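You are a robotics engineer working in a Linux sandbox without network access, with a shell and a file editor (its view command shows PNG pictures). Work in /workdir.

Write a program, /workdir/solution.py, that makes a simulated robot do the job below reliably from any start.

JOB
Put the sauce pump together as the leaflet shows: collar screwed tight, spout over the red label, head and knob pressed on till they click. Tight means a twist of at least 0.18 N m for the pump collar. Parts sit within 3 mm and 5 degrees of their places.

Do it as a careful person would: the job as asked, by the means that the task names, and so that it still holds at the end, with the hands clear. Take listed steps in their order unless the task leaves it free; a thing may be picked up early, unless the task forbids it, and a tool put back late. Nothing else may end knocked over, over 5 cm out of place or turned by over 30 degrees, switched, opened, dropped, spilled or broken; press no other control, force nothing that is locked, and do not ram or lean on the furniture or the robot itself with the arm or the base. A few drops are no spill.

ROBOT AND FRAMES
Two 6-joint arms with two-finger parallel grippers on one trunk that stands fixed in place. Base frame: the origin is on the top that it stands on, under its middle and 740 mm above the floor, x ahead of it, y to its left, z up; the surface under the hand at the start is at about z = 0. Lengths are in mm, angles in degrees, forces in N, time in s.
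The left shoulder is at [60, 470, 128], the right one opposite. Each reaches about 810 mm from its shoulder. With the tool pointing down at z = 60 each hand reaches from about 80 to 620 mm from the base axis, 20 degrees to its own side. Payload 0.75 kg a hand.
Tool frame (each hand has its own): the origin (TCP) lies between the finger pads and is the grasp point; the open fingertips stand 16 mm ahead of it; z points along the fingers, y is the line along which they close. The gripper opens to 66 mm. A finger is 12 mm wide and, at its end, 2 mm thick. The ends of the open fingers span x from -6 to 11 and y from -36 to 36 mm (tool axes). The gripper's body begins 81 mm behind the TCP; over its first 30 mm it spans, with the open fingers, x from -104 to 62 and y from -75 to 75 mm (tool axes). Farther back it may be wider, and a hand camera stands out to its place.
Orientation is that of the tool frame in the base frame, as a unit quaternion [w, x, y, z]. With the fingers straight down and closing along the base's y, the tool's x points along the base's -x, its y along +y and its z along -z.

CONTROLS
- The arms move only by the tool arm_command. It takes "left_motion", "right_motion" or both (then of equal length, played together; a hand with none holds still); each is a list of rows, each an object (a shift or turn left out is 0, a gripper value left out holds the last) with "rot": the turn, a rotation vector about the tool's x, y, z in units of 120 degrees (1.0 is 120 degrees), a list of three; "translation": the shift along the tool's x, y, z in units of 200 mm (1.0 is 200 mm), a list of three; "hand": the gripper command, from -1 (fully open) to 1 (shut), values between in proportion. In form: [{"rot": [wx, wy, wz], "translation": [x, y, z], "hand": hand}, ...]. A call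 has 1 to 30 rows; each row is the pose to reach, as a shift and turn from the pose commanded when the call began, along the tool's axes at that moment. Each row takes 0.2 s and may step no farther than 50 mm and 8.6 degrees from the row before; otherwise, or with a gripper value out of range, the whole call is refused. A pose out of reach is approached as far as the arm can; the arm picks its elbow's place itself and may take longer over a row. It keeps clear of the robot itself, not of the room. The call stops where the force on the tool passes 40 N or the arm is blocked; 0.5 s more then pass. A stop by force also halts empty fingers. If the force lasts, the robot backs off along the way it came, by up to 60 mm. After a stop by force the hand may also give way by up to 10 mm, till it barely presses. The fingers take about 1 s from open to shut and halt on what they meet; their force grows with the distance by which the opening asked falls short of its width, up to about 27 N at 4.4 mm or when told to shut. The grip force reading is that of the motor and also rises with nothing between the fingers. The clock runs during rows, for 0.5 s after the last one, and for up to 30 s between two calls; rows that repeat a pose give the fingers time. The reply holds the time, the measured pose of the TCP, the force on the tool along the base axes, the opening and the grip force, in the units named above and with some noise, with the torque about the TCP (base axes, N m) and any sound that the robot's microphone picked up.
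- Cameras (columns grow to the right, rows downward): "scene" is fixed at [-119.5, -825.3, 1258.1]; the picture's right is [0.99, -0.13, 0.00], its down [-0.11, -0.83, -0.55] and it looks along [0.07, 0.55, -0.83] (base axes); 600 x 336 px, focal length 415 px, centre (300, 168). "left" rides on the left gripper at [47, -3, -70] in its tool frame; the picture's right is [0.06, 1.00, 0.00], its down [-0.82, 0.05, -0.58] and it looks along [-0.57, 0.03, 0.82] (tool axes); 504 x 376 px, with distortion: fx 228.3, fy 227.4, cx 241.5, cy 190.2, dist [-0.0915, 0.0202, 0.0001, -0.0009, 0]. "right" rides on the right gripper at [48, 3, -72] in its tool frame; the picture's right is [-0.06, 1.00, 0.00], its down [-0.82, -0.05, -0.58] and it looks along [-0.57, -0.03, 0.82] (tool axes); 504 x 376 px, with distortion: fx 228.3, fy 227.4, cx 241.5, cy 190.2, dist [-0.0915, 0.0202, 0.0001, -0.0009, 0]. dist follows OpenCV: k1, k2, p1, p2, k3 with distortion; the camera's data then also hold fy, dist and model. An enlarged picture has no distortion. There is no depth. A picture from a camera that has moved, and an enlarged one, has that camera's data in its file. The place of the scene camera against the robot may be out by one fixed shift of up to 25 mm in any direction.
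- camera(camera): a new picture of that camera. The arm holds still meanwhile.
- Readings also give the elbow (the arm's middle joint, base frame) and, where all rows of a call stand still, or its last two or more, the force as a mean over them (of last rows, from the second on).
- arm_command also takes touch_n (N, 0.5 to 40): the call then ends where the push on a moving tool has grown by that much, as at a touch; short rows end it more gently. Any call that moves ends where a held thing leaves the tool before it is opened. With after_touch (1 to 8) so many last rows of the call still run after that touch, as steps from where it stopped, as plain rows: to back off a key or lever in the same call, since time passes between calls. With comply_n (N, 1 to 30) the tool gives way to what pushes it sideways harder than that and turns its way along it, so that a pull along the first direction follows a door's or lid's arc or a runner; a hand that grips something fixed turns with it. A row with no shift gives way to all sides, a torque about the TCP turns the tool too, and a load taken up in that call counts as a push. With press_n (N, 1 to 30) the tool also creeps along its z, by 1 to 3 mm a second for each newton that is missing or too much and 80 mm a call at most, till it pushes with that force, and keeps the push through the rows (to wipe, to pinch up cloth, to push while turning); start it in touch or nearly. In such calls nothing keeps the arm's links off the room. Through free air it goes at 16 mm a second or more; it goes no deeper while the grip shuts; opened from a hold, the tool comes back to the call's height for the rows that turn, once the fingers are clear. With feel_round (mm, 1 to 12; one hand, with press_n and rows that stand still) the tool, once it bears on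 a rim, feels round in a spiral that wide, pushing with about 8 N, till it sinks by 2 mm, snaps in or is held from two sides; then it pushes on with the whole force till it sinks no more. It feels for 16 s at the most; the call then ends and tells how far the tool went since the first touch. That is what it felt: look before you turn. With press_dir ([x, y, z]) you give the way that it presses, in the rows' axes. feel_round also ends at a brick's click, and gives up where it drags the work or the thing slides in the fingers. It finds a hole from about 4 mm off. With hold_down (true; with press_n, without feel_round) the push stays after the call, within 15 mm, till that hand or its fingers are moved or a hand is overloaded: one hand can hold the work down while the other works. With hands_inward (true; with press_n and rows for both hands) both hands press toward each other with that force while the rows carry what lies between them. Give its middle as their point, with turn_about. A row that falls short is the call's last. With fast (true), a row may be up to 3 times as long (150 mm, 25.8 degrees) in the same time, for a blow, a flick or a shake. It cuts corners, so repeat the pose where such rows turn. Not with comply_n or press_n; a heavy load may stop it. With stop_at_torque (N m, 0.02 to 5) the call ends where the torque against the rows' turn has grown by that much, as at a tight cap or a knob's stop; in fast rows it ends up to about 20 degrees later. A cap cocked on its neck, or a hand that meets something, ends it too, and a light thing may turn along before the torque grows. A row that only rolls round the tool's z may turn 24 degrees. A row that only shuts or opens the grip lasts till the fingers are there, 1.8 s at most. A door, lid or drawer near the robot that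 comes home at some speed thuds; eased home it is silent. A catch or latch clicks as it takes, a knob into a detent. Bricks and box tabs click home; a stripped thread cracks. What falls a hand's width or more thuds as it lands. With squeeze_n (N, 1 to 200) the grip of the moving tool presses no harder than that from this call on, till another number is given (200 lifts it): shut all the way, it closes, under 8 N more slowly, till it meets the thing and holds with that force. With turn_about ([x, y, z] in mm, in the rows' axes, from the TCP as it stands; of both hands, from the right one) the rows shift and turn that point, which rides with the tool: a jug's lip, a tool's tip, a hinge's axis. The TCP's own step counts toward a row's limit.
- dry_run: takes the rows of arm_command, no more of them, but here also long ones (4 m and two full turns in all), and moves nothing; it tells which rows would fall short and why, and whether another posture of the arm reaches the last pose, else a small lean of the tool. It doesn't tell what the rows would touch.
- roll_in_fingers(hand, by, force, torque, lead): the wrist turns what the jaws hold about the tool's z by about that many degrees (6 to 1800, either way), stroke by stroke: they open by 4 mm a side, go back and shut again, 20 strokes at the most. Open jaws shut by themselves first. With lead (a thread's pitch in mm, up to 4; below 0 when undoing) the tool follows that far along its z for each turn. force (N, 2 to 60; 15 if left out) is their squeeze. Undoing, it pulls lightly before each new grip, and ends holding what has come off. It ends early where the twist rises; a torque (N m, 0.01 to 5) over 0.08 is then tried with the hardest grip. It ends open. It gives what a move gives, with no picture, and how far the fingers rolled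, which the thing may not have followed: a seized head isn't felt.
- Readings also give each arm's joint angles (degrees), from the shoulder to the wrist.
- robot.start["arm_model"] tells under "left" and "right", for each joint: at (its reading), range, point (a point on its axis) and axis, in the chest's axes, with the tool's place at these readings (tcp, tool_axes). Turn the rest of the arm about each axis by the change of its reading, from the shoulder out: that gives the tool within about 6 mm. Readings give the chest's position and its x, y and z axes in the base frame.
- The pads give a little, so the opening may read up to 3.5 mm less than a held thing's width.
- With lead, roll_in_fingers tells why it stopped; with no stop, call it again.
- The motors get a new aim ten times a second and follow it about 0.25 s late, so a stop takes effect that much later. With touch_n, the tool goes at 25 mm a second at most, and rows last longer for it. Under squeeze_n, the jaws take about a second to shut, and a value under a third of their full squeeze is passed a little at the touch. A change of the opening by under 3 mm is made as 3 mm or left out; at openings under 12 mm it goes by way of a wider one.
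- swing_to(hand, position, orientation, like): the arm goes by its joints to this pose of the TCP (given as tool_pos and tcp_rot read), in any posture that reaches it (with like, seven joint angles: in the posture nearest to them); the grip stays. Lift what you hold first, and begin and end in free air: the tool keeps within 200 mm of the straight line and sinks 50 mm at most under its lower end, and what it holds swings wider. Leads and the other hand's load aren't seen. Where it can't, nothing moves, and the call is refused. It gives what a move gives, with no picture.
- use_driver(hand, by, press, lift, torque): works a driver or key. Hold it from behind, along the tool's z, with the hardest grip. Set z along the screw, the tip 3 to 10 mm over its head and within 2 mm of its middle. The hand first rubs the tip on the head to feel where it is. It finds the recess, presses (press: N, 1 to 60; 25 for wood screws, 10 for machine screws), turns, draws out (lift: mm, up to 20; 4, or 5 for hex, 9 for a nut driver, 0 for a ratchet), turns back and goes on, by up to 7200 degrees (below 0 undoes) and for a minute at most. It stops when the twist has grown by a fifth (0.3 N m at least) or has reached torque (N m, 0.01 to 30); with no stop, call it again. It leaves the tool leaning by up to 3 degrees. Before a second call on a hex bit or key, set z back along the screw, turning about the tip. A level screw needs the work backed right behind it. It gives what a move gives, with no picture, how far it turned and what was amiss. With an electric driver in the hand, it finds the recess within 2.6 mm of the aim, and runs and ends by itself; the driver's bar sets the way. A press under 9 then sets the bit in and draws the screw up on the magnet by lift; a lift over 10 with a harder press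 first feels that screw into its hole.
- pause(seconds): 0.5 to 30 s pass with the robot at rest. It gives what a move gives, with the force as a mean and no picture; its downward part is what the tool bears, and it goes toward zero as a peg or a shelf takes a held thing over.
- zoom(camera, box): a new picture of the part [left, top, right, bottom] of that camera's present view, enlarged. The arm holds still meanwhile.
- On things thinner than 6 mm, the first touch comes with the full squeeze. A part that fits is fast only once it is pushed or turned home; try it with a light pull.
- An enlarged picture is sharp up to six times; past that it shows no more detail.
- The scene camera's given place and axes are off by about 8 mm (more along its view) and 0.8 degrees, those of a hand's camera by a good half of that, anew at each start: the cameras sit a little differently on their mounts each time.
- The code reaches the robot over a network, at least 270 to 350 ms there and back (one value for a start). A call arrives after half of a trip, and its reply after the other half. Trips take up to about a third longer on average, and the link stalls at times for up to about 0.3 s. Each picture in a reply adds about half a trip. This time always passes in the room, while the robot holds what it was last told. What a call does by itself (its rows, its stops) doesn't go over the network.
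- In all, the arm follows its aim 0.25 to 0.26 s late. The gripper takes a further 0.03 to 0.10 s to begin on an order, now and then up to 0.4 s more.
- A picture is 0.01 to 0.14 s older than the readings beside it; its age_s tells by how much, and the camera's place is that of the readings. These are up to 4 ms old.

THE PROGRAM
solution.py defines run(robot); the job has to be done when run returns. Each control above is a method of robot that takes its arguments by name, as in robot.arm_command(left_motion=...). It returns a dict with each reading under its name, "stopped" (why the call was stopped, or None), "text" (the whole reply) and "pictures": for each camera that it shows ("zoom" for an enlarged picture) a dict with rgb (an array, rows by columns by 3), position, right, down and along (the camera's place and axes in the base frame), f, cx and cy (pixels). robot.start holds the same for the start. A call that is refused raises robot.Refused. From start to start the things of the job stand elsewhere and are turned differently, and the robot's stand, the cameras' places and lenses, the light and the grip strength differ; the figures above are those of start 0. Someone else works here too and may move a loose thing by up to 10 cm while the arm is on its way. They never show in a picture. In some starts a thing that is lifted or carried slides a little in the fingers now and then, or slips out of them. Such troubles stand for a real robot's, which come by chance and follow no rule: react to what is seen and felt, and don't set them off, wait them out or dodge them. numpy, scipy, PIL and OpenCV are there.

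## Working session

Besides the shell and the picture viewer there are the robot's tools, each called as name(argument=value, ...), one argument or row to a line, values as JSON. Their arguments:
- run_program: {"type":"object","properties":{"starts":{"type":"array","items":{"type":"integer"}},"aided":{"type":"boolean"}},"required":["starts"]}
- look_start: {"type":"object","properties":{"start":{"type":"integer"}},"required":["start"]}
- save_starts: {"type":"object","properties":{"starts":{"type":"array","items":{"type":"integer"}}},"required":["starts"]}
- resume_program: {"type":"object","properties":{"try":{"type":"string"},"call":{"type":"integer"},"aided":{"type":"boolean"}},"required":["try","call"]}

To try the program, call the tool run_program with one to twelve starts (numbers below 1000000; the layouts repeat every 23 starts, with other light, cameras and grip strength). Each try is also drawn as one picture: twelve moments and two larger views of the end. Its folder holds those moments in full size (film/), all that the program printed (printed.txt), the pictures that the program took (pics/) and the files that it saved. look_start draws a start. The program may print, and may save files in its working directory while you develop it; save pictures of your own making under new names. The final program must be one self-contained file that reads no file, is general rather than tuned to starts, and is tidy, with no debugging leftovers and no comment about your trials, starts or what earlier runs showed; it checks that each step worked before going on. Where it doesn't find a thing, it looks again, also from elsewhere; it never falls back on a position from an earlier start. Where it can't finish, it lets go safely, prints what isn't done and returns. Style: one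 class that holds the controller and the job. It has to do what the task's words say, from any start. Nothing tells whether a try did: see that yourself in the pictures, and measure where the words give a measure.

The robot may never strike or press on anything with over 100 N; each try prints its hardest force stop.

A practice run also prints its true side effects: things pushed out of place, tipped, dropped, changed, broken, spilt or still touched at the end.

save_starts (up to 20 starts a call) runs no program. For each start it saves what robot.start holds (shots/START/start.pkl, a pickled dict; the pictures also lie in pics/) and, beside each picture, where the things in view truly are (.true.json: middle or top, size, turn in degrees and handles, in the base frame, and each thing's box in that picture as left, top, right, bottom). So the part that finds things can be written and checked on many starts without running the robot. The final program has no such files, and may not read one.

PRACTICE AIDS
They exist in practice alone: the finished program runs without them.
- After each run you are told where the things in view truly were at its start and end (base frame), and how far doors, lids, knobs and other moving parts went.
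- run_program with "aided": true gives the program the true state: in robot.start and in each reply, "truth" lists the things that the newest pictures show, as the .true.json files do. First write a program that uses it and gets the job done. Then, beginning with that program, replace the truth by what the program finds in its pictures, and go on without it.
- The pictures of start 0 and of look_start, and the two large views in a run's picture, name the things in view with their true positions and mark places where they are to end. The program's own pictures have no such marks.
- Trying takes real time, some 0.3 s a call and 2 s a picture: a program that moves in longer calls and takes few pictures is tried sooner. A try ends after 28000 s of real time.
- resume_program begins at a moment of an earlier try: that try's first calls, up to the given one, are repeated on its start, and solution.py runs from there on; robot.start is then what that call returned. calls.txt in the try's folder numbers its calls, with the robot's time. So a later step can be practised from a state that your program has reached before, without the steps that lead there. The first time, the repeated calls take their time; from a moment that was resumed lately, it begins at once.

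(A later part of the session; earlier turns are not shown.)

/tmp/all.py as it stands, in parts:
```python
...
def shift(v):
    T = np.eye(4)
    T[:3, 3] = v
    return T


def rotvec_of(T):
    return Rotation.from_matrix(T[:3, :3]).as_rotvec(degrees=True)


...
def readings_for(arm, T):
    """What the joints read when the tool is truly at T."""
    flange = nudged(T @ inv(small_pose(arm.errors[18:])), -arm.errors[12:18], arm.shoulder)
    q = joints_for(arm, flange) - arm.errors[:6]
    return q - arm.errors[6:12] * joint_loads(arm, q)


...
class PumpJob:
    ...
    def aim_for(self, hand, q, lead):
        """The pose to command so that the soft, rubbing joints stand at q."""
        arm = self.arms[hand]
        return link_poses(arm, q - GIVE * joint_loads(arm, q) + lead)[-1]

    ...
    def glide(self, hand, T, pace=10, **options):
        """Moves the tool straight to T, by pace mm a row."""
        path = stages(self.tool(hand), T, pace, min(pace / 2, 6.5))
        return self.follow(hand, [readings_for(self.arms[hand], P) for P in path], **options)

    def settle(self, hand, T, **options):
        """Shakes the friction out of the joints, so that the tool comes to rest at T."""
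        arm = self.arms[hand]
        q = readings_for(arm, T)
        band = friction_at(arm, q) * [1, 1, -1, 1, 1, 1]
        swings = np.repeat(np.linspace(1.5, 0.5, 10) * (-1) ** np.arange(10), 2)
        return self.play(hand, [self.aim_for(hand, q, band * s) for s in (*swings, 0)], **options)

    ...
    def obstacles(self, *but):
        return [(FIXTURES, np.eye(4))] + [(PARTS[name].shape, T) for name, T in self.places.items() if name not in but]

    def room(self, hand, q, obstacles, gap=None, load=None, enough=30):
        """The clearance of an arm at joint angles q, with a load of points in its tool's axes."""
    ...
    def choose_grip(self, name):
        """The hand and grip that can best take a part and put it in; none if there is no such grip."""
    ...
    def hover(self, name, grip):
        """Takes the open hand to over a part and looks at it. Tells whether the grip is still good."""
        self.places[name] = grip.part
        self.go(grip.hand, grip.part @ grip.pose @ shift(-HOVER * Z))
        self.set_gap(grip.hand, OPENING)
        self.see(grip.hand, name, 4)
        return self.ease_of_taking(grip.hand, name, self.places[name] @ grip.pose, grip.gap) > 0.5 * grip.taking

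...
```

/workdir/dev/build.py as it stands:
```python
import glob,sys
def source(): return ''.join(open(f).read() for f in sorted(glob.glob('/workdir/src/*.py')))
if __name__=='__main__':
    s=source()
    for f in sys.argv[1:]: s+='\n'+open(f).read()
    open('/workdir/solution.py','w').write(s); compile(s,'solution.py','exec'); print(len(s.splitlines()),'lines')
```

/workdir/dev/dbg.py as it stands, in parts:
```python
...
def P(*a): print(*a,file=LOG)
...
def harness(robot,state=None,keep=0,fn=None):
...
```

```bash
cd /workdir && cat src/q_job.py src/c_parts.py dev/dbg.py tmp/xa.py tmp/xb.py dev/s.py dev/l.sh
```

```text
    # ------------------------------------------------------------ the job

    def inspect(self, name):
        """Sees whether a part, which may have slid down since, is on its mate; tells how far above its seat."""
        thing = PARTS[name]
        beneath = 'crock' if name == 'lid' else 'lid'
        hand = self.look_closely(name, beneath, axes=3, leans=(0, 20, 40))
        self.see_pump(hand, beneath)
        fall = max(0, self.places[name][2, 3] - thing.loose)
        fit = max((self.examine(hand, name, T, spread_in(T, [0.7, 0.7, 2.5], [0.5, 0.5, 2], T), spread_in(T, [3, 3, 6], 5, T))
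                   for drop in np.linspace(fall, 0, int(fall / 7 + 1.5)) for T in [shift(-drop * Z) @ self.places[name]]),
                  key=lambda fit: fit.score)
        off = fit.pose[:3, 3] - self.seat(name)[:3, 3]
        print('inspect', name, off.round(1), round(angle_between(Z, fit.pose[:3, 2]), 1), file=LOG)
        if fit.score < SURE:
            raise Trouble(f'the {name} is not to be seen on the {thing.mate}', name if self.failures else None)
        if norm(off[:2]) > 5 or angle_between(Z, fit.pose[:3, 2]) > 10 or name == 'lid' and off[2] > 2.5:
            self.mounted.remove(name)
            self.places[name] = fit.pose
            raise Trouble(f'the {name} does not sit on the {thing.mate}')
        self.places[name] = shift(Z * off[2]) @ self.seat(name) @ turn(Z * self.spin_of(fit.pose))
        return off[2]

    def look_down_bore(self, name):
        """Makes sure that a part is in the cylinder: it shows there, or else nowhere else."""
        mouth = self.seat('cylinder')[:3, 3] + Z * PARTS['cylinder'].face[0]
        hand = self.stand_off(mouth, 130, lambda hand, T: 1, [-20])
        self.places[name] = self.seat(name)
        if hand:
            self.see_pump(hand, 'cylinder')
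            if self.examine(hand, name, self.places[name], spread_of([0.5, 0.5, 2], 0), ignoring=['lid']).score > -0.25:
                return
        del self.places[name]
        self.last_seen[name] = mouth
        self.find([name], 4)
        if name in self.places:
            self.mounted.remove(name)
            raise Trouble(f'the {name} has fallen beside the cylinder')
        self.places[name] = self.seat(name)

    def finish(self, name):
        """Brings a part that is on its mate home, and makes sure of it."""
        if name in INSIDE:
            return self.look_down_bore(name)
        high = self.inspect(name)
        if name == 'collar':
            self.screw()
            high = self.inspect(name)
        elif high > 1.5 and name != 'lid' or name in CLICKING and name not in self.clicked:
            self.press(name)
            high = self.inspect(name)
        if high > 3:
            raise Trouble(f'the {name} is not home')
        if name in CLICKING and name not in self.clicked and self.failures < 2:
            raise Trouble(f'the {name} has not clicked')
        self.places[name][2, 3] = PARTS[name].seat
        if name in CLICKING:
            self.point_spout()

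    def fit_in(self, name):
        """Does what is left to do for one part."""
        if name not in self.mounted:
            holders = [hand for hand, arm in self.arms.items() if arm.held == name]
            if not holders and name not in self.places:
                self.find([name], 10 + 5 * self.failures)
                if name not in self.places:
                    raise Trouble(f'the {name} is nowhere to be seen')
            self.put(holders[0] if holders else self.fetch(name))
        self.finish(name)

    def recover(self, trouble):
        """Brings the hands clear and what is known up to date after a step has gone wrong."""
        for hand, arm in self.arms.items():
            self.set_gap(hand, 0 if arm.held else min(arm.gap + 10, OPENING))
            if arm.held and arm.gap < 4:
                self.last_seen[arm.held], arm.held = self.tool(hand)[:3, 3], None
                self.set_gap(hand, OPENING)
            if self.room(hand, arm.q, self.obstacles(), load=self.load(hand)) < 10:
                self.glide(hand, shift(30 * Z) @ self.tool(hand) if arm.held else self.tool(hand) @ shift(-30 * Z))
        if trouble.lost == 'crock':
            self.find_pump()
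        elif trouble.lost:
            self.last_seen[trouble.lost] = self.places.pop(trouble.lost)[:3, 3]
            self.mounted = [name for name in self.mounted if name != trouble.lost]

    def run(self):
        if not self.places:
            self.find_label(self.calibrate())
            self.find(STEPS)
            self.stage('found')
        for name in STEPS[STEPS.index(self.step) if self.step else 0:]:
            self.step = name
            for self.failures in range(6):
                try:
                    self.fit_in(name)
                    self.step = STEPS[(STEPS.index(name) + 1) % 9]
                    self.stage(name)
                    break
                except Trouble as trouble:
                    print('TROUBLE', trouble, file=LOG)
                    self.stage('trouble')
                    self.recover(trouble)
            else:
                print('Not done:', ', '.join(STEPS[STEPS.index(name):]))
                break
        for hand in HANDS:
            self.rest(hand)
# ---------------------------------------------------------------- the things on the table

BLUE, RED, YELLOW, BLACK, PALE = range(5)
GREYS = (PALE, BLACK)
BOARD = 8.0


def part(shape, colours, share=0.7, period=0, lying=(), holds=(), phases=(0,), shiny=False, seat=0, **details):
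    """A thing with its origin at the middle of its foot.

    share of it has one of the colours; it looks the same after a turn by period degrees (0: any);
    lying lists the directions in it that point up when it lies; holds are its round places for
    the fingers, best first, as (height, width)."""
    hull = np.vstack([piece.points for piece in shape])
    middle = (hull.min(0) + hull.max(0)) / 2
    inside = np.random.default_rng(0).uniform(shape[0].points.min(0), shape[0].points.max(0), (3000, 3))
    rests = [swing(up, Z) @ shift(-middle) for up in (Z, *lying)]
    rests = [shift(-Z * apply(T, hull)[:, 2].min()) @ T for T in rests]
    return SimpleNamespace(shape=shape, colours=colours, share=share, period=period, rests=rests, holds=holds,
                           inside=inside[within(shape[0], inside)][:100], phases=phases, shiny=shiny, hull=hull, middle=middle, radius=norm(hull - middle, axis=1).max(),
                           **{'seat': seat, 'loose': seat, **details})


def socket(x, y, outer, inner, height):
    return solid([(inner, BOARD), (outer, BOARD, 0.3), (outer, height, 0.5), (inner, height, 0.5)],
                 frame=shift([x, y, 0]))


MAT = solid([(0, 0), (12, 0), (12, BOARD, 0.5), (0, BOARD)], (88, 103))
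# A part goes on its mate. Over the table, its foot is at the height entry when they meet, at loose when
# it is let go, and at seat in the end. face gives the height and the gap at which fingertips press on it.
PARTS = {
    'mat': part([MAT], [BLUE], 0.4, 180),
    'board': part([MAT, socket(60, 70, 19.6, 16.8, 53), socket(0, 70, 15.8, 13.5, 26),
                   socket(-62, 70, 8.2, 6.9, 30), socket(-62, -72, 7, 4, 17), socket(-62, 0, 6.8, 5.5, 18.5),
                   socket(46, -10, 5, 3.8, 18.5)], [BLUE], period=360),
    'crock': part([solid([(0, 0), (12, 0), (15.2, 3.5), (16, 119.6), (15.6, 120), (11, 120, 0.3),
                          (10.6, 119.6, 0.3), (9.6, 6), (0, 6)], (59, 40))], [PALE], period=180),
    'lid': part([solid([(0, 8), (18.3, 8), (18.3, 11, 0.7), (0, 11)], (58.7, 39.7)),
                 solid([(16.5, 11), (21.9, 11, 0.3), (22.3, 27, 0.3), (20.4, 29, 0.5), (18, 29, 0.5), (16.5, 27.2, 0.7)]),
                 solid([(0, 0), (7, 0), (9.5, 8), (0, 8)], (59, 40))],
                GREYS, 0.5, 180, holds=[(21, 44)], mate='crock', entry=120, seat=112),
    'cylinder': part([solid([(0, 0), (7, 0), (16, 14), (16, 118), (19.5, 118, 0.3), (19.5, 128, 0.5),
                             (15, 128, 0.3), (13, 126, 0.7), (13, 30), (9, 30), (9, 14), (0, 11)])],
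                     GREYS, lying=[X + 0.03 * Z], holds=[(127, 39), (124, 39), (104, 32), (88, 32), (64, 32)], mate='lid', entry=141, seat=23, face=(128, 32)),
    'ball': part([mirror_ball(7.5)], GREYS, 0.4, holds=[(10, 15)], shiny=True, mate='cylinder', entry=151, seat=34.5, loose=149.5),
    'spring': part([coil(11, 0.85, 7.6, 62)], GREYS, 0.3, lying=[X], holds=[(54, 24), (44, 24), (34, 24)], phases=(0, 90, 180, 270), shiny=True,
                   mate='cylinder', entry=151, seat=59, loose=108),
    'piston': part([solid([(0, 0), (8, 0), (12.6, 6.8), (12.6, 24.5, 0.5), (7, 24.5, 0.2), (7, 73.5, 0.3),
                           (5.3, 73.5), (5.3, 83.5, 0.2), (3.6, 86, 0.3), (0, 86)])],
                   GREYS, lying=[X - 0.12 * Z], holds=[(64, 14), (54, 14), (44, 14), (16, 25)], mate='cylinder', entry=151, seat=115, face=(86, 0)),
    'collar': part([solid([(23.5, 0), (27, 0), (27, 24.4), (25.6, 26, 0.5), (7.6, 26, 0.7), (7.6, 22.4), (23.5, 22.4)])],
                   [BLACK], holds=[(15, 54), (22, 54)], mate='piston', entry=179, seat=129, loose=137),
    'ring': part([solid([(7.5, 0), (14, 0), (14, 14, 0.7), (9, 14, 0.3), (7.5, 12.6, 0.7)])],
                 [YELLOW], holds=[(10.5, 28), (14, 28)], mate='piston', entry=201, seat=155, face=(14, 20)),
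    'head': part([solid([(5.5, 0, 0.3), (14, 0, 0.3), (14, 28.7), (13.5, 29.7, 0.3), (5, 29.7), (5, 37),
                         (3.5, 39, 0.2), (0, 39), (0, 13), (5.5, 13)]),
                  tube([0, -13, 20.8], [0, -64, 18.5], 5.5, True), tube([0, -64.6, 18.3], [0, -70.6, 6.6], 5.5)],
                 [BLACK], 0.4, 360, lying=[0.13 * Y + X, 0.13 * Y - X], holds=[(18, 28), (6, 28), (38.5, 10), (41, 10)],
                 mate='piston', entry=201, seat=188.5, loose=194, face=(29.7, 17)),
    'knob': part([solid([(0, 0), (18.5, 0), (19, 0.5), (19, 12.6, 0.3), (13.2, 18, 0.3), (0, 18)])],
                 [RED], holds=[(10, 38), (14, 38)], mate='head', entry=227.5, seat=218.3, loose=222, face=(18, 12)),
}
# Where the ball may perch on the board's pegs.
PERCHES = np.array([(-62, -72, 15.5), (-62, 0, 18.5), (46, -10, 18.5)])
BASES = ('board', 'mat', 'crock')
STEPS = tuple(name for name in PARTS if name not in BASES)
# The robot's leaning pole and the feet of its arms; behind the pole is the space where the leaflet stands.
ROBOT = [solid([(0, 0), (50, 0), (50, 48), (42, 50), (42, 105), (0, 105)]), tube(95 * Z, [-155, 0, 570], 20),
         tube([-170, 0, 570], [-50, 0, 690], 50)]
for foot in (shift([60, -470, 0]), shift([60, 470, 0])):
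    ROBOT += [solid([(0, 0), (104, 0), (104, 20), (0, 20)], frame=foot),
              solid([(0, 0), (74, 0), (66, 90), (55, 160), (0, 160)], frame=foot),
              solid([(0, 0), (20, 0), (20, 45), (0, 45)], (35, 35), foot @ shift([-115, 0, 0]))]
FIXTURES = ROBOT + [solid([(0, 0), (20, 0), (20, 420), (0, 420)], (300, 100), turn(Z * 45) @ shift([-200, 215, 0]))]


def on_table(points):
    """Whether these points lie over the part of the table, askew to the robot, that it works on."""
    along, across = points[..., 0] + points[..., 1], points[..., 0] - points[..., 1]
    return (np.abs(across) < 560) & (-720 < along) & (along < 1000)
import pickle,time
np.set_printoptions(precision=2,suppress=True,linewidth=170)
TRUE={'crock':'sauce crock','lid':'crock lid','cylinder':'pump cylinder','ball':'valve ball','spring':'pump spring','piston':'pump piston','ring':'portion ring','collar':'pump collar','head':'spout head','knob':'pump knob','board':'blue peg board'}
def P(*a): print(*a,file=LOG)
class Spy:
    def __init__(s,robot): s.r=robot; s.start=robot.start; s.Refused=robot.Refused; s.truth={}; s.note(robot.start); s.last=None; s.n=0
    def note(s,r):
        if 'truth' in r:
            t=r['truth']; t=t if isinstance(t,list) else t['things']
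            s.truth.update({a['name']:a for a in t})
    def __getattr__(s,k):
        def f(**kw):
            s.n+=1; r=getattr(s.r,k)(**kw); s.note(r); s.last=r; return r
        return f
    def pose(s,n):
        t=s.truth.get(TRUE.get(n))
        return t and shift([*t['centre'][:2],t['foot_top_z'][0]])@turn(Z*t['yaw'])
def slim(view): return dict(rgb=view.rgb,f=view.f,cx=view.centre[0]+.5,cy=view.centre[1]+.5,pose=view.pose,camera=view.camera,tool=getattr(view,'tool',None))
import os,glob
def dump_state(J,tag):
    d={k:v for k,v in J.__dict__.items() if k not in('robot','sightings','note','note2','stage','tiles')}
    pickle.dump((d,J.robot.truth,J.robot.n),open(f'state_{tag}.pkl','wb')); P('STATE',tag,'call',J.robot.n)
def load_state(robot,path):
    J=PumpJob.__new__(PumpJob); d,truth,n=pickle.load(open(path,'rb')); J.__dict__.update(d); J.robot=robot; robot.truth={**truth,**robot.truth}; robot.n=n; return J
def drawfit(view,shape,T,col=(0,255,0),im=None):
    im=view.rgb[...,::-1].copy() if im is None else im
    e=edges_seen(view,shape,T,pitch=7)
    for p,a in zip(e.pixels,e.along): cv2.line(im,tuple(((p-a)*16).astype(int)),tuple(((p+a)*16).astype(int)),col,1,cv2.LINE_AA,4)
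    return im
def watch(J):
    os.makedirs('fits',exist_ok=True); k=[0]
    def note(name,fit,T):
        k[0]+=1; v=fit.view; im=drawfit(v,PARTS[name].shape,fit.pose); tag=f'{J.robot.n:04d}_{k[0]:03d}_{name}'
        cv2.putText(im,f'{tag} {fit.score:.2f}',(4,18),0,0.6,(0,255,255),2); cv2.imwrite(f'fits/{tag}.jpg',im)
        t=J.robot.truth.get(TRUE.get(name)); m=apply(fit.pose,PARTS[name].middle)
        P('  fit',J.robot.n,name,v.camera,'%.2f/%.2f'%(fit.score,fit.belief),fit.count,'moved',np.r_[m-apply(T,PARTS[name].middle),gap_between(T,fit.pose)[3:]].round(1),'tilt %.1f'%angle_between(Z,fit.pose[:3,2]),*(('vs truth',(m-t['centre']).round(1),t['tilt']) if t else ()))
        if getattr(J,'keep',0): pickle.dump((dict(slim(v),gap=J.arms[v.camera].gap if v.camera in HANDS else 0),name,T,fit.pose,J.poses(),t),open(f'fits/{tag}.pkl','wb'))
    J.note=note; J.note2=lambda hand,T,tag: st(J,hand,T,tag)
def tr(J,*names):
    for n in names:
        t=J.robot.truth.get(TRUE[n]); P('  TRUE',n,t and (t['centre'],t['foot_top_z'],t['yaw'],t['tilt']))
def st(J,hand,T=None,tag=''):
    r=J.reply; P('  st',tag,J.robot.n,'lag',gap_between(T,J.tool(hand)).round(1) if T is not None else '', 'F',r.get(hand+'_mean force') or r[hand+'_ft_force'],'M',r[hand+'_wrist_torque'],'gap',r[hand+'_finger_gap'],r['stopped'] or '',[l for l in r['text'].splitlines() if 'sound' in l.lower() or 'heard' in l.lower()])


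def harness(robot,state=None,keep=0,fn=None):
    import traceback
    robot=Spy(robot); J=load_state(robot,state) if state else PumpJob(robot); watch(J); J.keep=keep
    if state: J.step=getattr(J,'step',None); J.take_in(dict(robot.start,text='')) if 'left_tool_pos' in robot.start else 0
    def stage(tag):
        P('cpu %.0f mem %d'%(time.process_time(),__import__('resource').getrusage(0).ru_maxrss>>10)); dump_state(J,f'{robot.n}_{tag}')
        if tag in TRUE: tr(J,tag,'crock')
        if tag=='cylinder' and getattr(J,'probe',1):
            hand=J.stand_off(J.seat('cylinder')[:3,3]+Z*128,130,lambda hand,T:1,[-20]); J.see_pump(hand,'cylinder'); P('EMPTY BORE')
            for n in INSIDE: J.examine(hand,n,J.seat(n),spread_of([0.5,0.5,2],0),ignoring=['lid'])
        if tag=='found' and robot.truth:
            off=J.places['crock'][:3,3]-robot.pose('crock')[:3,3]; P('off',off,'yaw',wrap(heading(J.places['crock'][:3,0])-robot.truth[TRUE['crock']]['yaw']))
            for n in ('board',*STEPS):
                t=robot.truth.get(TRUE[n])
                if t: P('  ERR',n,t['centre'],t['tilt'],(apply(J.places[n],PARTS[n].middle)-t['centre']-off).round(1) if n in J.places else None, round(angle_between(Z,J.places[n][:3,2])) if n in J.places else '')
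    J.stage=stage
    try: (fn or PumpJob.run)(J); P('END')
    except Exception: P('CRASH',traceback.format_exc()[-1500:]); dump_state(J,'crash')
def run(robot): harness(robot,keep=1)
def run(robot):
    def fn(J):
        J.clicked=set(); J.step='ring'; J.failures=0; J.rng=np.random.default_rng(0); P(J.robot.truth['pump collar']); J.run()
    harness(robot,state='/workdir/runs/023_start6/state_367_collar.pkl',keep=1,fn=fn)
import sys,glob,re
# s.py runprefix : one-line-per-event summary
for d in sorted(glob.glob('/workdir/runs/'+sys.argv[1]+'*')):
    L=open(d+'/log.txt').read().splitlines(); out=[]; last=''
    for i,l in enumerate(L):
        if l.startswith('grip'): w=l.split(); out.append(' '.join(w[1:]).replace(', ',',').replace('left','L').replace('right','R'))
        elif l.startswith('TROUBLE'): out.append(f'\n   !! {l[8:]} @'+next((x.split()[-1] for x in L[i:] if x.startswith('STATE')),'?'))
        elif l.startswith('screw'): out.append(l.replace('screw','scr')[:22])
        elif l.startswith('spout'): out.append('sp%.1f'%float(l.split()[-1]))
        elif l.startswith('stopped') and 'torque' not in l: out.append('\n   '+l[:110])
        elif l.startswith('  ERR'):
            m=re.search(r'\] \d+ (\[.*\]|None)',l)
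            if m.group(1)=='None' or max(abs(float(x)) for x in m.group(1).strip('[]').split())>6: out.append('ERR '+l.split()[1]+' '+m.group(1))
        elif l.startswith('CRASH'): out.append('\n   CRASH '+' | '.join(x.strip() for x in L[-8:-1] if 'File' in x or 'Error' in x or 'Trouble' in x)[-300:])
        elif l.startswith('cpu'): last=l
        elif l.startswith('END'): out.append('END')
    print(d.split('/')[-1],last,'; '.join(out))
#!/bin/bash
# l.sh rundir [from-pattern]  : compact log
f=/workdir/runs/$1/log.txt
awk -v p="${2:-STATE .*found}" '$0~p{on=1} on' $f | cut -c1-${W:-170}
```

```bash
cd /workdir && cat src/n_looking.py
```

```text
    # ------------------------------------------------------------ looking

    def eye(self, camera, q, errors=None):
        """Where a camera truly is, that of a hand when its joints read q."""
        if camera == 'scene':
            return nudged(camera_pose(self.lenses[camera]), self.scene_error if errors is None else errors)
        arm = self.arms[camera]
        return true_pose(arm, q, arm.errors if errors is None else errors) @ arm.mount

    def view_of(self, camera, picture):
        q = self.arms[camera].q if camera in HANDS else None
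        view = make_view(picture, self.eye(camera, q))
        view.camera, view.q = camera, q
        if camera in HANDS:
            view.tool = self.tool(camera)
            view.screens = [(fingers(self.arms[camera].gap), view.tool)]
        return view

    def look(self, camera, points=None, margin=15):
        """A view from a camera: the whole, or enlarged round these points if it can show them."""
        if points is None:
            return self.view_of(camera, self.robot.camera(camera=camera)['pictures'][camera])
        lens = self.lenses[camera]
        local = apply(inv(self.eye(camera, camera in HANDS and self.arms[camera].q)), points)
        flat = local[:, :2] / np.maximum(local[:, 2:], 10)
        square = np.minimum((flat ** 2).sum(1, keepdims=True), 2)
        flat = flat * np.polyval([*lens.get('dist', [0, 0])[1::-1], 1], square)
        size = np.array(lens['rgb'].shape[1::-1])
        half = lens['f'] * (np.ptp(flat, axis=0) / 2 + margin / max(local[:, 2].min(), 10))
        half = size * np.clip((half / size).max(), 1 / 12, 1 / 2)
        middle = lens['f'] * (flat.min(0) + flat.max(0)) / 2 + [lens['cx'], lens['cy']]
        middle = np.clip(middle, half, size - half)
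        box = np.r_[middle - half, middle + half].tolist()
        return self.view_of(camera, self.robot.zoom(camera=camera, box=box)['pictures']['zoom'])

    def vantage(self, hand, point, distance, facing, lean, roll=0):
        """The tool's pose that has the point this far from its camera, clear of the fingers."""
        ahead = self.arms[hand].mount[:3, 3] + distance * apply(turn(-20 * Y), Z)
        return tool_pose(point, facing, lean, roll) @ shift(-ahead)

    def screens(self, *but):
        return [([piece for piece in PARTS[name].shape if piece is not MAT], T)
                for name, T in self.poses().items() if name not in but]

    def examine(self, camera, name, T, spread, wide=None, ignoring=()):
        """Fits a part, thought to be near T, to an enlarged picture; farther off only if that is clearly better."""
        thing = PARTS[name]
        view = self.look(camera, apply(T, thing.hull), 10 + 2 * norm(spread[0]))
        view.screens = view.screens + self.screens(name, *ignoring) + [(ROBOT[:2], np.eye(4))]
        fits = []
        for phase, (steps, handicap) in itertools.product(
                thing.phases, ((spread, 0), (3 * spread if wide is None else wide, 0.06))):
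            fit = fit_pose(view, thing.shape, T @ turn(Z * phase), steps)
            inner = body_points(view, thing, fit.pose)
            fit.view, fit.pose, fit.score = view, fit.pose @ turn(-Z * phase), fit.seen - handicap
            fit.belief = fit.score * looks_like(view, thing, inner) if fit.count > 30 and len(inner) > 8 else 0
            fits.append(fit)
        fit = max(fits, key=lambda fit: fit.score)
        self.note(name, fit, T)
        return fit

    def examine_loose(self, camera, name, T, doubt):
        """Examines a part that rests about so far from T: level, or else propped on something."""
        thing = PARTS[name]
        middle = shift(apply(T, thing.middle))
        tilts, lean = (0.4, 0.4, doubt * (name != 'ball')), min(30, 600 / thing.radius)
        fit = self.examine(camera, name, T, spread_in(middle, [doubt, doubt, 0.8], tilts, T),
                           spread_in(middle, [2 * doubt, 2 * doubt, 3], np.multiply(tilts, [lean, lean, 2]), T))
        if camera == 'scene':
            ray = fit.pose[:3, 3] - fit.view.pose[:3, 3]
            fit.pose = shift(-ray * np.clip(self.height_over_floor(name, fit.pose), -12, 12) / ray[2]) @ fit.pose
        return fit

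    def outlook_from(self, hand, tool, *ignoring):
        """What a hand's camera would have before it with the tool at that pose, without the picture."""
        arm, lens = self.arms[hand], self.lenses[hand]
        screens = [(fingers(arm.gap), tool), (ROBOT[:2], np.eye(4))] + self.screens(arm.held, *ignoring)
        if arm.held:
            screens.append((PARTS[arm.held].shape, tool @ arm.hold))
        return SimpleNamespace(pose=tool @ arm.mount, f=lens['f'], centre=np.array([lens['cx'], lens['cy']]),
                               size=np.array(lens['rgb'].shape[1::-1]), screens=screens)

    def shown(self, hand, tool, name, axes=2):
        """How well, along its worst of so many base axes, a hand's camera would place a part from there."""
        edges = edges_seen(self.outlook_from(hand, tool, name), PARTS[name].shape, self.places[name])
        slopes = np.einsum('ni,nij->nj', edges.normals, edges.motion)[:, :axes]
        return abs(np.linalg.eigvalsh(slopes.T * np.maximum(edges.weights, 0) @ slopes)[0]) ** 0.25

    def stand_off(self, point, distance, worth, leans=(-20, 0, 20, 40)):
        """Takes the hand that is best for it to look at a point; worth rates a hand and its pose."""
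        options = []
        for hand, lean, facing in itertools.product(HANDS, leans, range(0, 360, 30)):
            T = self.vantage(hand, point, distance, facing, lean)
            ease = self.ease(hand, [T])
            if ease > 0.3 and self.free(hand, T, self.obstacles(), OPENING, 25) == 1:
                way = np.abs(readings_for(self.arms[hand], T) - self.arms[hand].q) @ [1, 1, 1, 0.3, 0.3, 0.3]
                options.append((worth(hand, T) * ease ** 0.2 / (1 + way / 600) * self.whim(), hand, T))
        if not options:
            return self.stand_off(point, distance + 60, worth) if distance < 400 else None
        _, hand, T = max(options, key=lambda option: option[0])
        self.go(hand, T)
        self.set_gap(hand, OPENING)
        return hand

    def look_closely(self, name, *also, axes=2, leans=(-20, 0, 20, 40)):
        """Takes a hand to where its camera shows a part, and maybe some others, well."""
        thing = PARTS[name]
        point = apply(self.places[name], thing.middle)
        point[2] = max(point[2], PARTS['cylinder'].entry) if name in self.mounted and name != 'lid' else point[2]
        hand = self.stand_off(point, 135 + thing.radius, lambda hand, T: self.shown(hand, T, name, axes) * np.prod(
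            [self.shown(hand, T, other_name) ** 0.5 for other_name in also]), leans)
        if not hand:
            raise Trouble(f'no hand can look at the {name}')
        return hand

    # ------------------------------------------------------------ finding the parts

    def floor(self, points, name=None):
        """The height at which a part would rest at these points: on the table, a board, a peg or the lid."""
        heights = np.zeros(len(points))
        for base in {'board', 'mat', 'lid'} & {*BASES, *self.mounted} & {*self.places}:
            top = PARTS[base].shape[0]
            under = within(top, apply(inv(self.places[base]), points) * [1, 1, 0] + Z * (top.low + 1))
            heights[under] = np.maximum(heights[under], self.places[base][2, 3] + top.profile[:, 1].max())
        for perch in apply(self.places['board'], PERCHES) if name == 'ball' else ():
            heights[norm((points - perch)[:, :2], axis=1) < 6] = perch[2]
        return heights

    def height_over_floor(self, name, T):
        points = apply(T, PARTS[name].middle * [[1, 1, 0]] if name == 'ball' else PARTS[name].hull)
        return (points[:, 2] - self.floor(points, name)).min()

    def known_bodies(self, view, but):
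        """Clouds of points for the robot and all that is known to stand on the table and boards."""
        clouds = [apply(T, piece.points) for shape, T in [(ROBOT, np.eye(4)), *self.screens(but)]
                  for piece in shape]
        star = np.vstack([np.eye(3), -np.eye(3)])
        for hand, arm in self.arms.items():
            links = arm_balls(arm, arm.q)
            for balls in (links[:-2], links[-2:], moved_balls(self.tool(hand), hand_balls(arm.gap)))[:2 + (hand != view.camera)]:
                clouds.append((balls[:, None, :3] + balls[:, None, 3:] * star).reshape(-1, 3))
        return clouds

    def sift(self, view, name, middle, half):
        """The best guesses, with their scores, for each way that a part may rest in a square of the table."""
        thing = PARTS[name]
        grain = norm(middle - view.pose[:3, 3]) / view.f
        explain(view, self.known_bodies(view, name), grain)
        guesses = []
        for k, rest in enumerate(thing.rests):
            period = 360 if k else thing.period
            step = max(2.5 * grain, thing.radius / (9 if period else 20))
            steps = np.arange(-half, half + step, step)
            spots = middle + np.array(np.meshgrid(steps, steps, 0)).reshape(3, -1).T
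            spots[:, 2] = self.floor(spots, name) * (name not in BASES)
            centres = spots + apply(rest, thing.middle)
            free = on_table(spots) & in_frame(view, project(view, centres))
            free &= (view.calm[cells_of(view, centres)] < 0.5 * thing.radius + 4) | (spots[:, 2] > BOARD)
            free[free] = distances(centres[free], self.obstacles(name, 'board'), 6) > 5
            if free.any():
                yaws = np.linspace(0, period, int(np.radians(period) * thing.radius / 2 / step) + 1, endpoint=False)
                found = [guess for yaw in yaws for guess in scan(view, thing, shift(middle) @ turn(Z * yaw) @ rest,
                                                                 spots[free] - middle, step, period / len(yaws) / 2)]
                middles = [apply(T, thing.middle) for _, T in found]
                guesses += [found[k] for k in distinct([score for score, _ in found], middles, thing.radius, 3)]
        return guesses

    def square_view(self, camera, middle, half):
        """An enlarged view of a square of the table."""
        top = self.floor(middle + half * np.array(list(itertools.product((-1, 0, 1), (-1, 0, 1), [0])))).max() + 60
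        view = self.look(camera, middle + list(itertools.product((-half, half), (-half, half), (0, top))), half / 4)
        view.square = middle, half
        return view

    def pick_out(self, name, views, tries=3):
        """Fits of the best guesses at a part in these views of squares that are worth a closer look, best first."""
        guesses = [(score - 0.12 * (norm(T[:2, 3] - self.last_place(name)[:2]) / 500) ** 2, T)
                   for view in views for score, T in self.sift(view, name, *view.square)]
        fits = []
        for score, T in sorted(guesses, key=lambda guess: -guess[0])[:tries]:
            if score > 0.2 * PARTS[name].shiny and not any(fit.belief > CERTAIN for fit in fits):
                fits.append(self.examine_loose(views[0].camera, name, T, 3))
        return sorted((fit for fit in fits if fit.belief > 0.28), key=lambda fit: -fit.belief)[:3]

    def last_place(self, name):
        return self.last_seen.get(name, self.places['board' if name in ON_BOARD else 'crock'][:3, 3]) * [1, 1, 0]

    def can_rest(self, name, T):
        """Whether a loose part can be at T: on what is under it, and where nothing else is."""
        points = apply(T, PARTS[name].inside)
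        in_bore = 'cylinder' in self.mounted and norm((points.mean(0) - self.places['cylinder'][:3, 3])[:2]) < 25
        return (abs(self.height_over_floor(name, T)) < 14 and not in_bore
                and distances(points, self.obstacles(name, 'board', 'mat'), 5).min() > -4)

    def confirm(self, name, T):
        """Whether a hand's camera shows the part near T. If so, its place is noted."""
        if not self.can_rest(name, T):
            return False
        self.places[name] = T
        try:
            hand = self.look_closely(name, leans=(0, 20, 40))
        except Trouble:
            return False
        finally:
            del self.places[name]
        fits = [self.examine_loose(hand, name, T, 4)]
        if fits[0].belief < CERTAIN:
            fits += self.pick_out(name, [self.square_view(hand, apply(T, PARTS[name].middle) * [1, 1, 0], 35)], 2)
        fit = max(fits, key=lambda fit: fit.belief * self.can_rest(name, fit.pose))
        if fit.belief > FOUND and self.can_rest(name, fit.pose):
            self.places[name] = fit.pose
        return name in self.places

    def find_from_afar(self, names):
        """Looks for parts with the scene camera, and with a hand's where that leaves a doubt.

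        Tells for each of the table's spots how well a part could have been overlooked there."""
        for hand in HANDS:
            self.rest(hand)
        views = [self.square_view('scene', middle, TILE / 2) for middle in TILES]
        doubtful = {}
        for name in names:
            doubtful[name] = self.pick_out(name, views, 8)
            if doubtful[name] and doubtful[name][0].belief > CERTAIN and self.can_rest(name, doubtful[name][0].pose):
                self.places[name] = doubtful.pop(name)[0].pose
        for name, fits in doubtful.items():
            any(self.confirm(name, fit.pose) for fit in fits)
        odds = np.full(len(SPOTS), 0.1)
        for view in views:
            middle, half = view.square
            grain = norm(middle - view.pose[:3, 3]) / view.f
            explain(view, self.known_bodies(view, None), grain)
            odd = cv2.GaussianBlur((texture_of(view, middle) & view.unknown).astype(np.float32), (0, 0), 6 / grain)
            shown = (np.abs(SPOTS - middle).max(1) <= half) & in_frame(view, project(view, SPOTS))
            cells = cells_of(view, SPOTS[shown] + 12 * Z)
            odds[shown] = 0.004 + cv2.dilate(odd, np.ones((int(20 / grain),) * 2))[cells] ** 2 + 0.1 * ~view.unknown[cells]
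        return odds

    def find(self, names, looks=10):
        """Looks all over the table for these parts: from afar, then with the hands where the odds are best."""
        def missing():
            return [name for name in SEARCH_ORDER if name in names and name not in self.places]

        def in_sight(hand, tool):
            view = self.outlook_from(hand, tool)
            return unhidden(view, spots[square], view.screens)

        odds = self.find_from_afar(missing())
        spots = SPOTS + np.outer(self.floor(SPOTS) + 12, Z)
        odds *= distances(spots, self.obstacles('board'), 5) > 0
        odds *= ~within(PARTS['crock'].shape[0], apply(inv(self.places['crock']), spots * [1, 1, 0] + 3 * Z)) | (spots[:, 2] > 100)
        squares = cdist(SPOTS, SPOTS, 'chebyshev') <= 60
        for _ in range(looks):
            if not missing():
                break
            chances = odds * sum(1 / (1 + (norm(SPOTS - self.last_place(name), axis=1) / 150) ** 3) for name in missing())
            best = np.argmax(squares @ chances)
            square = squares[best]
            hand = self.stand_off(spots[best], 240, lambda hand, T: 1e-9 + chances[square] @ in_sight(hand, T) * (2 - T[2, 2]))
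            odds[square] *= np.where(in_sight(hand, self.tool(hand)), 0.05, 0.4) if hand else 0
            print('look', SPOTS[best], hand, missing(), file=LOG)
            if hand:
                view = self.square_view(hand, SPOTS[best], 70)
                for name, fits in [(name, self.pick_out(name, [view])) for name in missing()]:
                    any(self.confirm(name, fit.pose) for fit in fits if fit.belief > SURE)

    def find_pump(self):
        """Looks for the crock, and all that is on it, round where it stood."""
        for hand in HANDS:
            self.rest(hand)
        name = 'lid' if self.mounted else 'crock'
        T = self.places[name]
        fit = max((self.examine('scene', name, shift(step) @ T, spread_of([20, 20, 0.5], [0.3, 0.3, 8]), ignoring=self.mounted)
                   for step in itertools.product((0, -65, 65), (0, -65, 65), [0])), key=lambda fit: fit.score)
        if fit.score > FOUND and norm(gap_between(T, fit.pose)) > 5:
            self.move_pump(gap_between(T, fit.pose) * [1, 1, 0, 0, 0, 1], T[:3, 3])

    def find_label(self, views):
        """Turns the crock's axes so that its red label is on the side of -y."""
        spots = np.array([(x, -56.5, z) for x in range(-30, 31, 6) for z in range(30, 95, 6)], float)
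        for attempt in range(3):
            sides = [self.places['crock'] @ turn(Z * yaw) for yaw in (0, 180)]
            reds = [max([0] + [np.mean(in_frame(view, project(view, apply(T, spots)))
                                       * (colours_of(view)[cells_of(view, apply(T, spots))] == RED))
                               for view in views if unit(apply(inv(T), view.pose[:3, 3]) - spots[0])[1] < -0.15])
                    for T in sides]
            print('label', np.round(reds, 2), file=LOG)
            if max(reds) > 0.15 + 2 * min(reds):
                self.places['crock'] = sides[np.argmax(reds)]
                return
            T = sides[attempt % 2]
            hand = self.stand_off(apply(T, spots.mean(0)), 250, lambda hand, P: 1 + P[:3, 2] @ T[:3, 1])
            views = views + [self.look(hand or 'scene')]
        raise Trouble('the red label is not to be seen')

    # ------------------------------------------------------------ calibration

    def find_bases(self):
        """Finds the two boards and the crock in the scene camera's pictures."""
        view = self.look('scene')
        self.sightings = []
        for name in BASES:
            guesses = [guess for middle in TILES for guess in self.sift(view, name, middle, TILE / 2)
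                       if all(norm((guess[1] - T)[:2, 3]) > 120 for T in self.places.values())]
            fits = [self.examine('scene', name, T, spread_of(9, [1, 1, 4]))
                    for _, T in sorted(guesses, key=lambda guess: -guess[0])[:3]]
            fit = max(fits, key=lambda fit: fit.belief)
            print(name, np.round([g[0] for g in sorted(guesses, key=lambda guess: -guess[0])[:4]], 2), np.round([f.belief for f in fits], 2), file=LOG)
            self.sightings.append((fit.view, name, fit))
            foot = on_level(fit.view, project(fit.view, fit.pose[:3, 3]), 0)
            self.places[name] = shift(foot) @ turn(Z * heading(fit.pose[:3, 0]))

    def survey_postures(self, hand, count=8):
        """Postures, as unlike as may be, from which the hand's camera sees the boards or the crock."""
        arm, rng, options = self.arms[hand], np.random.default_rng(0), []
        obstacles = self.obstacles()
        for name in BASES * 150:
            point = self.places[name][:3, 3]
            facing, lean, roll = rng.uniform([-70, -20, -150], [70, 40, 150])
            T = self.vantage(hand, point, rng.uniform(300, 430), heading(point - arm.shoulder) + facing, lean, roll)
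            q = joints_for(arm, T)
            if (joint_margin(q) > 8 and 190 < T[2, 3] < 350 and -5 < q[0] * arm.side * np.sign(-arm.shoulder[1]) < 150
                    and self.room(hand, q, obstacles, enough=60) > 55):
                options.append(q)
        chosen = options[:1]
        scaled = np.array(options) / np.std(options, axis=0)
        while len(chosen) < count:
            chosen.append(options[cdist(scaled, chosen / np.std(options, axis=0)).min(1).argmax()])
        return sorted(chosen, key=lambda q: q[5])

    def adjust(self, sightings):
        """Finds the errors of the arms and the scene camera that best agree with these sightings."""
        sizes = np.r_[ARM_ERRORS, ARM_ERRORS, SCENE_ERRORS, [50, 50, 5] * len(BASES)]
        views = {id(view): view for view, _, _ in sightings}
        terms = []
        for view, name, fit in sightings:
            shake = spread_of(0.3, 0.07, fit.pose[:3, 3] - view.pose[:3, 3]) * (1 if view.camera in HANDS else 0.3)
            terms.append((id(view), name, inv(view.pose) @ fit.pose,
                          inv(np.linalg.cholesky(fit.cover + shake @ shake.T))))

        def unpack(p):
            *errors, moves = np.split(p * sizes, np.cumsum([len(ARM_ERRORS)] * 2 + [6]))
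            return (dict(zip((*HANDS, 'scene'), errors)),
                    {name: nudged(self.places[name], np.array([x, y, 0, 0, 0, yaw]))
                     for name, (x, y, yaw) in zip(BASES, moves.reshape(-1, 3))})

        @functools.lru_cache(maxsize=500)
        def eye(key, errors):
            return self.eye(views[key].camera, views[key].q, np.array(errors))

        def misfits(p):
            errors, places = unpack(p)
            return np.concatenate([p] + [
                weigh @ gap_between(eye(key, tuple(errors[views[key].camera])) @ local, places[name])
                for key, name, local, weigh in terms])

        p = np.zeros(len(sizes))
        for scale in (30, 2):
            r = least_squares(misfits, p, loss='cauchy', f_scale=scale, max_nfev=6); p = r.x
        print('adjust', np.round(norm(r.fun[len(p):].reshape(-1, 6), axis=1), 1), '\n', np.round(p, 1), file=LOG)
        errors, places = unpack(p)
        self.scene_error = errors['scene']
        for hand, arm in self.arms.items():
            arm.errors = errors[hand]
        self.places.update(places)

    def calibrate(self):
        """Learns where the cameras truly sit and how far the arms are from their readings."""
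        for hand, arm in self.arms.items():
            view = self.look(hand)
            view.pose, view.screens = arm.mount, []
            arm.mount = inv(fit_pose(view, fingers(arm.gap), np.eye(4), spread_of(5, 0.5)).pose) @ arm.mount
            self.travel(hand, HOME)
        self.find_bases()
        views = []
        for hand in HANDS:
            for q in self.survey_postures(hand):
                self.travel(hand, q)
                views.append(self.look(hand))
            self.travel(hand, HOME)
        for shifts, turns in ((14, 3.5), (3, 0.7)):
            sightings = list(self.sightings)
            for view in views:
                view.pose = self.eye(view.camera, view.q)
                sightings += self.sight_bases(view, shifts, turns)
            self.adjust(sightings)
        return views + [self.look('scene', apply(self.places['crock'], PARTS['crock'].hull))]

    def sight_bases(self, view, shifts, turns):
        """Fits the boards and the crock to a hand's view: first all as one, then each by itself."""
        eye, arm = view.pose[:3, 3], self.arms[view.camera]
        screens = [(fingers(arm.gap), view.pose @ inv(arm.mount)), (FIXTURES[:2], np.eye(4))]
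        view.screens = screens
        T = shift(on_level(view, view.centre, 0))
        near = [name for name in BASES if norm(self.places[name][:3, 3] - eye) < 650]
        if not near:
            return []
        whole = [piece for name in near for piece in placed(PARTS[name].shape, inv(T) @ self.places[name])]
        spread = spread_of(shifts, turns, T[:3, 3] - eye)
        guess = search_pose(view, whole, search_pose(view, whole, T, spread), spread * 0.3)
        moved = refine_pose([view], whole, T, spread * 5, guess, (4, 4, 3, 3)).pose @ inv(T)
        sightings = []
        for name in near:
            view.screens = screens + [(PARTS[n].shape, moved @ self.places[n]) for n in near if n != name]
            fit = refine_pose([view], PARTS[name].shape, moved @ self.places[name], spread_of(15, 5), reaches=(3, 2, 2))
            if fit.seen > 0.4 and fit.count > 40:
                sightings.append((view, name, fit))
        print(view.camera, [(n, round(float(f.seen), 2), f.count) for _, n, f in sightings], file=LOG)
        view.maps.clear()
        return sightings
```

```bash
cd /workdir && ls runs/026_start46/*.pkl && W=200 dev/l.sh 026_start46 'STATE .*piston' | head -70; sed -n 296,312p runs/026_start46/calls.txt | cut -c1-250
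```

```text
runs/026_start46/state_102_found.pkl
runs/026_start46/state_134_lid.pkl
runs/026_start46/state_178_cylinder.pkl
runs/026_start46/state_215_ball.pkl
runs/026_start46/state_260_spring.pkl
runs/026_start46/state_298_piston.pkl
runs/026_start46/state_336_trouble.pkl
runs/026_start46/state_376_trouble.pkl
runs/026_start46/state_416_trouble.pkl
runs/026_start46/state_456_trouble.pkl
runs/026_start46/state_496_trouble.pkl
runs/026_start46/state_538_trouble.pkl
STATE 298_piston call 298
  TRUE piston ([115.0, -113.0, 158.0], [115.0, 201.0], -24.0, 0)
  TRUE crock ([115.0, -111.0, 60.0], [0.0, 120.0], -146.0, 0)
grip collar right (-30, 15, 0) 66.0 0.78
  fit 301 collar right 0.62/0.62 266 moved [ 0.9 -1.6  0.1 -0.   0.   0. ] tilt 12.1 vs truth [ 2.7 -2.1 -0.2] 12
  fit 303 collar right 0.62/0.62 298 moved [ 0.4  0.1  0.   0.  -0.   0. ] tilt 12.2 vs truth [ 3.1 -2.  -0.2] 12
   dq [-18.2  -9.8  -7.  -19.6  51.7 -10.6]
   dq [-18.2  -9.8  -7.  -19.5  51.4 -10.6]
   dq [-17.9  -9.8  -7.  -20.7  51.7 -10. ]
   dq [-18.2  -9.6  -7.  -19.2  52.1 -10.7]
   dq [-18.2  -9.7  -7.  -19.2  52.1 -10.7]
   dq [-18.2  -9.6  -7.  -19.1  51.9 -10.7]
   dq [-18.1  -9.6  -6.9 -19.1  51.7 -10.7]
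   dq [-18.1  -9.7  -6.9 -19.1  51.6 -10.6]
   dq [-17.9  -9.6  -6.9 -20.2  51.7 -10.1]
   dq [-18.   -9.6  -7.  -20.3  52.1 -10.2]
  steer right 2 [28.8, 28.7, 28.6, 28.5, 28.3, 28.1, 28.2, 28.1, 28.0, 28.0, 27.9, 27.8, 27.8, 28.0]
   dq [-23.7 -18.2 -11.8 -39.4  99.1  -5.3]
   dq [-23.7 -18.  -11.9 -39.   99.7  -5.4]
   dq [-23.7 -18.  -11.9 -39.   99.7  -5.4]
   dq [-23.7 -18.  -11.9 -39.   99.7  -5.4]
   dq [-23.7 -18.1 -11.8 -39.   99.5  -5.4]
   dq [-23.7 -18.1 -11.8 -39.   99.5  -5.4]
   dq [-23.7 -18.1 -11.8 -39.   99.5  -5.4]
   dq [-23.6 -18.1 -11.8 -39.   99.5  -5.4]
   dq [-23.6 -18.1 -11.8 -38.9  99.3  -5.4]
   dq [-23.6 -18.1 -11.8 -38.9  99.3  -5.4]
  steer right 1.5 [39.2, 39.2, 39.2, 39.1, 39.1, 39.0, 39.0, 39.0, 39.0, 39.0, 39.0, 38.9, 38.9, 38.9]
at grip [ -7.92 -31.57 -53.05  -1.02  -1.54  -0.28]
gap 0.0 54 23.0
TROUBLE the fingers missed the collar
cpu 160 mem 672
STATE 336_trouble call 336
grip collar right (-30, 15, 0) 66.0 0.75
  fit 341 collar right 0.71/0.71 257 moved [ 0.3  0.1  0.2  0.  -0.  -0.3] tilt 12.2 vs truth [ 3.4 -1.9 -0. ] 12
  fit 343 collar right 0.72/0.72 292 moved [-0.2  0.3  0.2  0.  -0.  -0.1] tilt 12.2 vs truth [ 3.2 -1.6  0.2] 12
   dq [-3.6 -4.  -5.5 -9.3 33.1  2.1]
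   dq [ -3.3  -4.   -5.5 -10.3  33.1   2.6]
   dq [-3.6 -3.8 -5.5 -8.9 33.6  1.7]
   dq [-3.7 -3.8 -5.4 -8.9 33.4  1.6]
   dq [-3.6 -3.8 -5.4 -9.  33.2  1.4]
   dq [-3.5 -3.9 -5.3 -9.  33.2  1.4]
   dq [-3.5 -3.9 -5.2 -9.  32.8  1.4]
   dq [-3.5 -3.8 -5.2 -8.9 32.6  1.4]
   dq [-3.3 -3.8 -5.2 -9.9 32.9  1.9]
   dq [-3.2 -3.8 -5.2 -9.9 32.7  1.9]
  steer right 2 [10.3, 10.1, 10.0, 10.0, 9.9, 9.7, 9.7, 9.6, 9.5, 9.4, 9.4, 9.3, 9.3, 9.2]
   dq [ -7.8 -10.1 -11.2 -23.2  75.9   5.1]
   dq [ -7.8  -9.8 -11.4 -23.1  76.7   4.5]
   dq [ -8.1  -9.9 -11.3 -22.1  76.5   4. ]
   dq [ -8.  -10.  -11.1 -22.   76.2   4. ]
   dq [ -8.   -9.9 -11.1 -22.   76.    4. ]
   dq [ -7.8  -9.7 -11.3 -22.7  77.    4.4]
   dq [ -7.8  -9.8 -11.3 -22.7  77.    4.4]
   dq [ -7.8  -9.8 -11.3 -22.7  77.    4.4]
   dq [ -7.8  -9.7 -11.3 -22.7  76.8   4.4]
   dq [ -7.8  -9.8 -11.2 -22.7  76.8   4.4]
  steer right 1.5 [21.5, 21.5, 21.4, 21.4, 21.3, 21.3, 21.3, 21.1, 21.1, 21.0, 21.0, 21.0, 21.0, 20.9]
at grip [  0.96 -13.13 -40.58   0.07   0.29  -0.32]
gap 0.0 54 23.1
TROUBLE the fingers missed the collar
cpu 162 mem 672
STATE 376_trouble call 376
grip collar right (-45, 15, 0) 66.0 0.99
  fit 381 collar right 0.66/0.66 288 moved [-0.4 -0.3  0.1  0.1 -0.  -0.3] tilt 12.3 vs truth [ 2.8 -1.9  0.2] 12
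  fit 383 collar right 0.66/0.66 326 moved [ 0.   0.   0.2  0.1 -0.   0. ] tilt 12.5 vs truth [ 2.8 -1.9  0.5] 12
   dq [  20.    -0.7  -33.  -171.9  124.6   19.5]
   dq [  20.1   -0.7  -33.  -171.9  124.6   19.6]
   dq [  20.    -0.7  -33.  -171.9  124.6   19.6]
   dq [  20.    -0.7  -33.  -171.9  124.6   19.6]
296 729.2 s arm_command
297 729.6 s zoom
298 730.4 s zoom
299 735.2 s arm_command
300 736.2 s arm_command
301 736.7 s zoom
302 738.1 s arm_command
303 738.5 s zoom
304 740.1 s arm_command
305 741.2 s arm_command
306 742.3 s arm_command
307 743.4 s arm_command
308 744.5 s arm_command
309 745.6 s arm_command
310 746.7 s arm_command
311 747.8 s arm_command
312 749.0 s arm_command
```

```bash
cd /workdir && cat > tmp/xb.py <<'E'
def run(robot):
    def fn(J):
        name='collar'; grip=J.choose_grip(name); hand=grip.hand; arm=J.arms[hand]
        J.hover(name,grip); P(J.reply['text'])
        T=J.places[name]@grip.pose
        P('q',readings_for(arm,T), 'room',J.room(hand,readings_for(arm,T),J.obstacles(name),66,None,60))
        steps=inv(J.aim_for(hand,arm.q,0))@np.array([J.aim_for(hand,readings_for(arm,T@shift(-d*Z)),0) for d in (50,40,30,20,10,0)])
        rows=[{'translation':(s[:3,3]/200).tolist(),'rot':(rotvec_of(s)/120).tolist()} for s in steps]
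        r=J.robot.dry_run(right_motion=rows); P({k:v for k,v in r.items() if k not in('pictures','truth')})
        J.glide(hand,T@shift(-25*Z)); P(J.reply['text']); P([k for k in J.reply])
        J.settle(hand,T@shift(-25*Z)); P(J.reply['text'])
    harness(robot,state='/workdir/runs/026_start46/state_298_piston.pkl',keep=1,fn=fn)
E
python3 dev/build.py dev/dbg.py tmp/xb.py
```

```text
2011 lines
```

resume_program(
  try="026_start46",
  call=298,
  aided=true,
)

```text
start 46: the program ran to its end; ended at 740 s after 6 calls; force stops 0; side effects: none; picture: runs/027_start46/film.png
truly, at the start (base frame, mm): sauce crock middle [115.0, -111.0, 60.0], turned -146.0 degrees; crock lid middle [-242.0, -268.0, 23.0], turned 54.0 degrees; pump cylinder middle [64.0, 287.0, 64.0], turned -42.0 degrees; valve ball middle [240.0, 59.0, 16.0], turned 145.0 degrees; pump spring middle [44.0, 86.0, 12.0], turned 130.0 degrees; pump piston middle [-49.0, -65.0, 43.0], turned -88.0 degrees; portion ring middle [182.0, 74.0, 15.0], turned 129.0 degrees; pump collar middle [-192.0, -436.0, 19.0], turned 31.0 degrees; spout head middle [266.0, 127.0, 28.0], turned 45.0 degrees; pump knob middle [-68.0, -168.0, 9.0], turned -164.0 degrees; glass cloth middle [326.0, 383.0, 24.0], its own corners [[303.0, 286.0, 13.0], [243.0, 407.0, 1.0], [336.0, 401.0, 58.0], [478.0, 349.0, 2.0]], 25% lying open; blue peg board middle [205.0, 120.0, 27.0], turned 45.0 degrees
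truly, at the end (base frame, mm): sauce crock middle [115.0, -111.0, 60.0], turned -146.0 degrees; crock lid middle [115.0, -112.0, 127.0], turned 34.0 degrees; pump cylinder middle [115.0, -113.0, 87.0], turned 3.0 degrees; valve ball middle [115.0, -113.0, 42.0], turned -140.0 degrees; pump piston middle [115.0, -113.0, 158.0], turned -24.0 degrees; portion ring middle [182.0, 74.0, 15.0], turned 129.0 degrees; pump collar middle [-192.0, -436.0, 19.0], turned 31.0 degrees; spout head middle [266.0, 127.0, 28.0], turned 45.0 degrees; pump knob middle [-68.0, -168.0, 9.0], turned -164.0 degrees; blue lid board middle [-208.0, -293.0, 8.0], turned 54.0 degrees; glass cloth middle [326.0, 383.0, 24.0], its own corners [[303.0, 286.0, 13.0], [243.0, 407.0, 1.0], [336.0, 401.0, 58.0], [478.0, 349.0, 2.0]], 25% lying open; sauce pump leaflet middle [-354.0, -54.0, 133.0], turned 41.0 degrees
```

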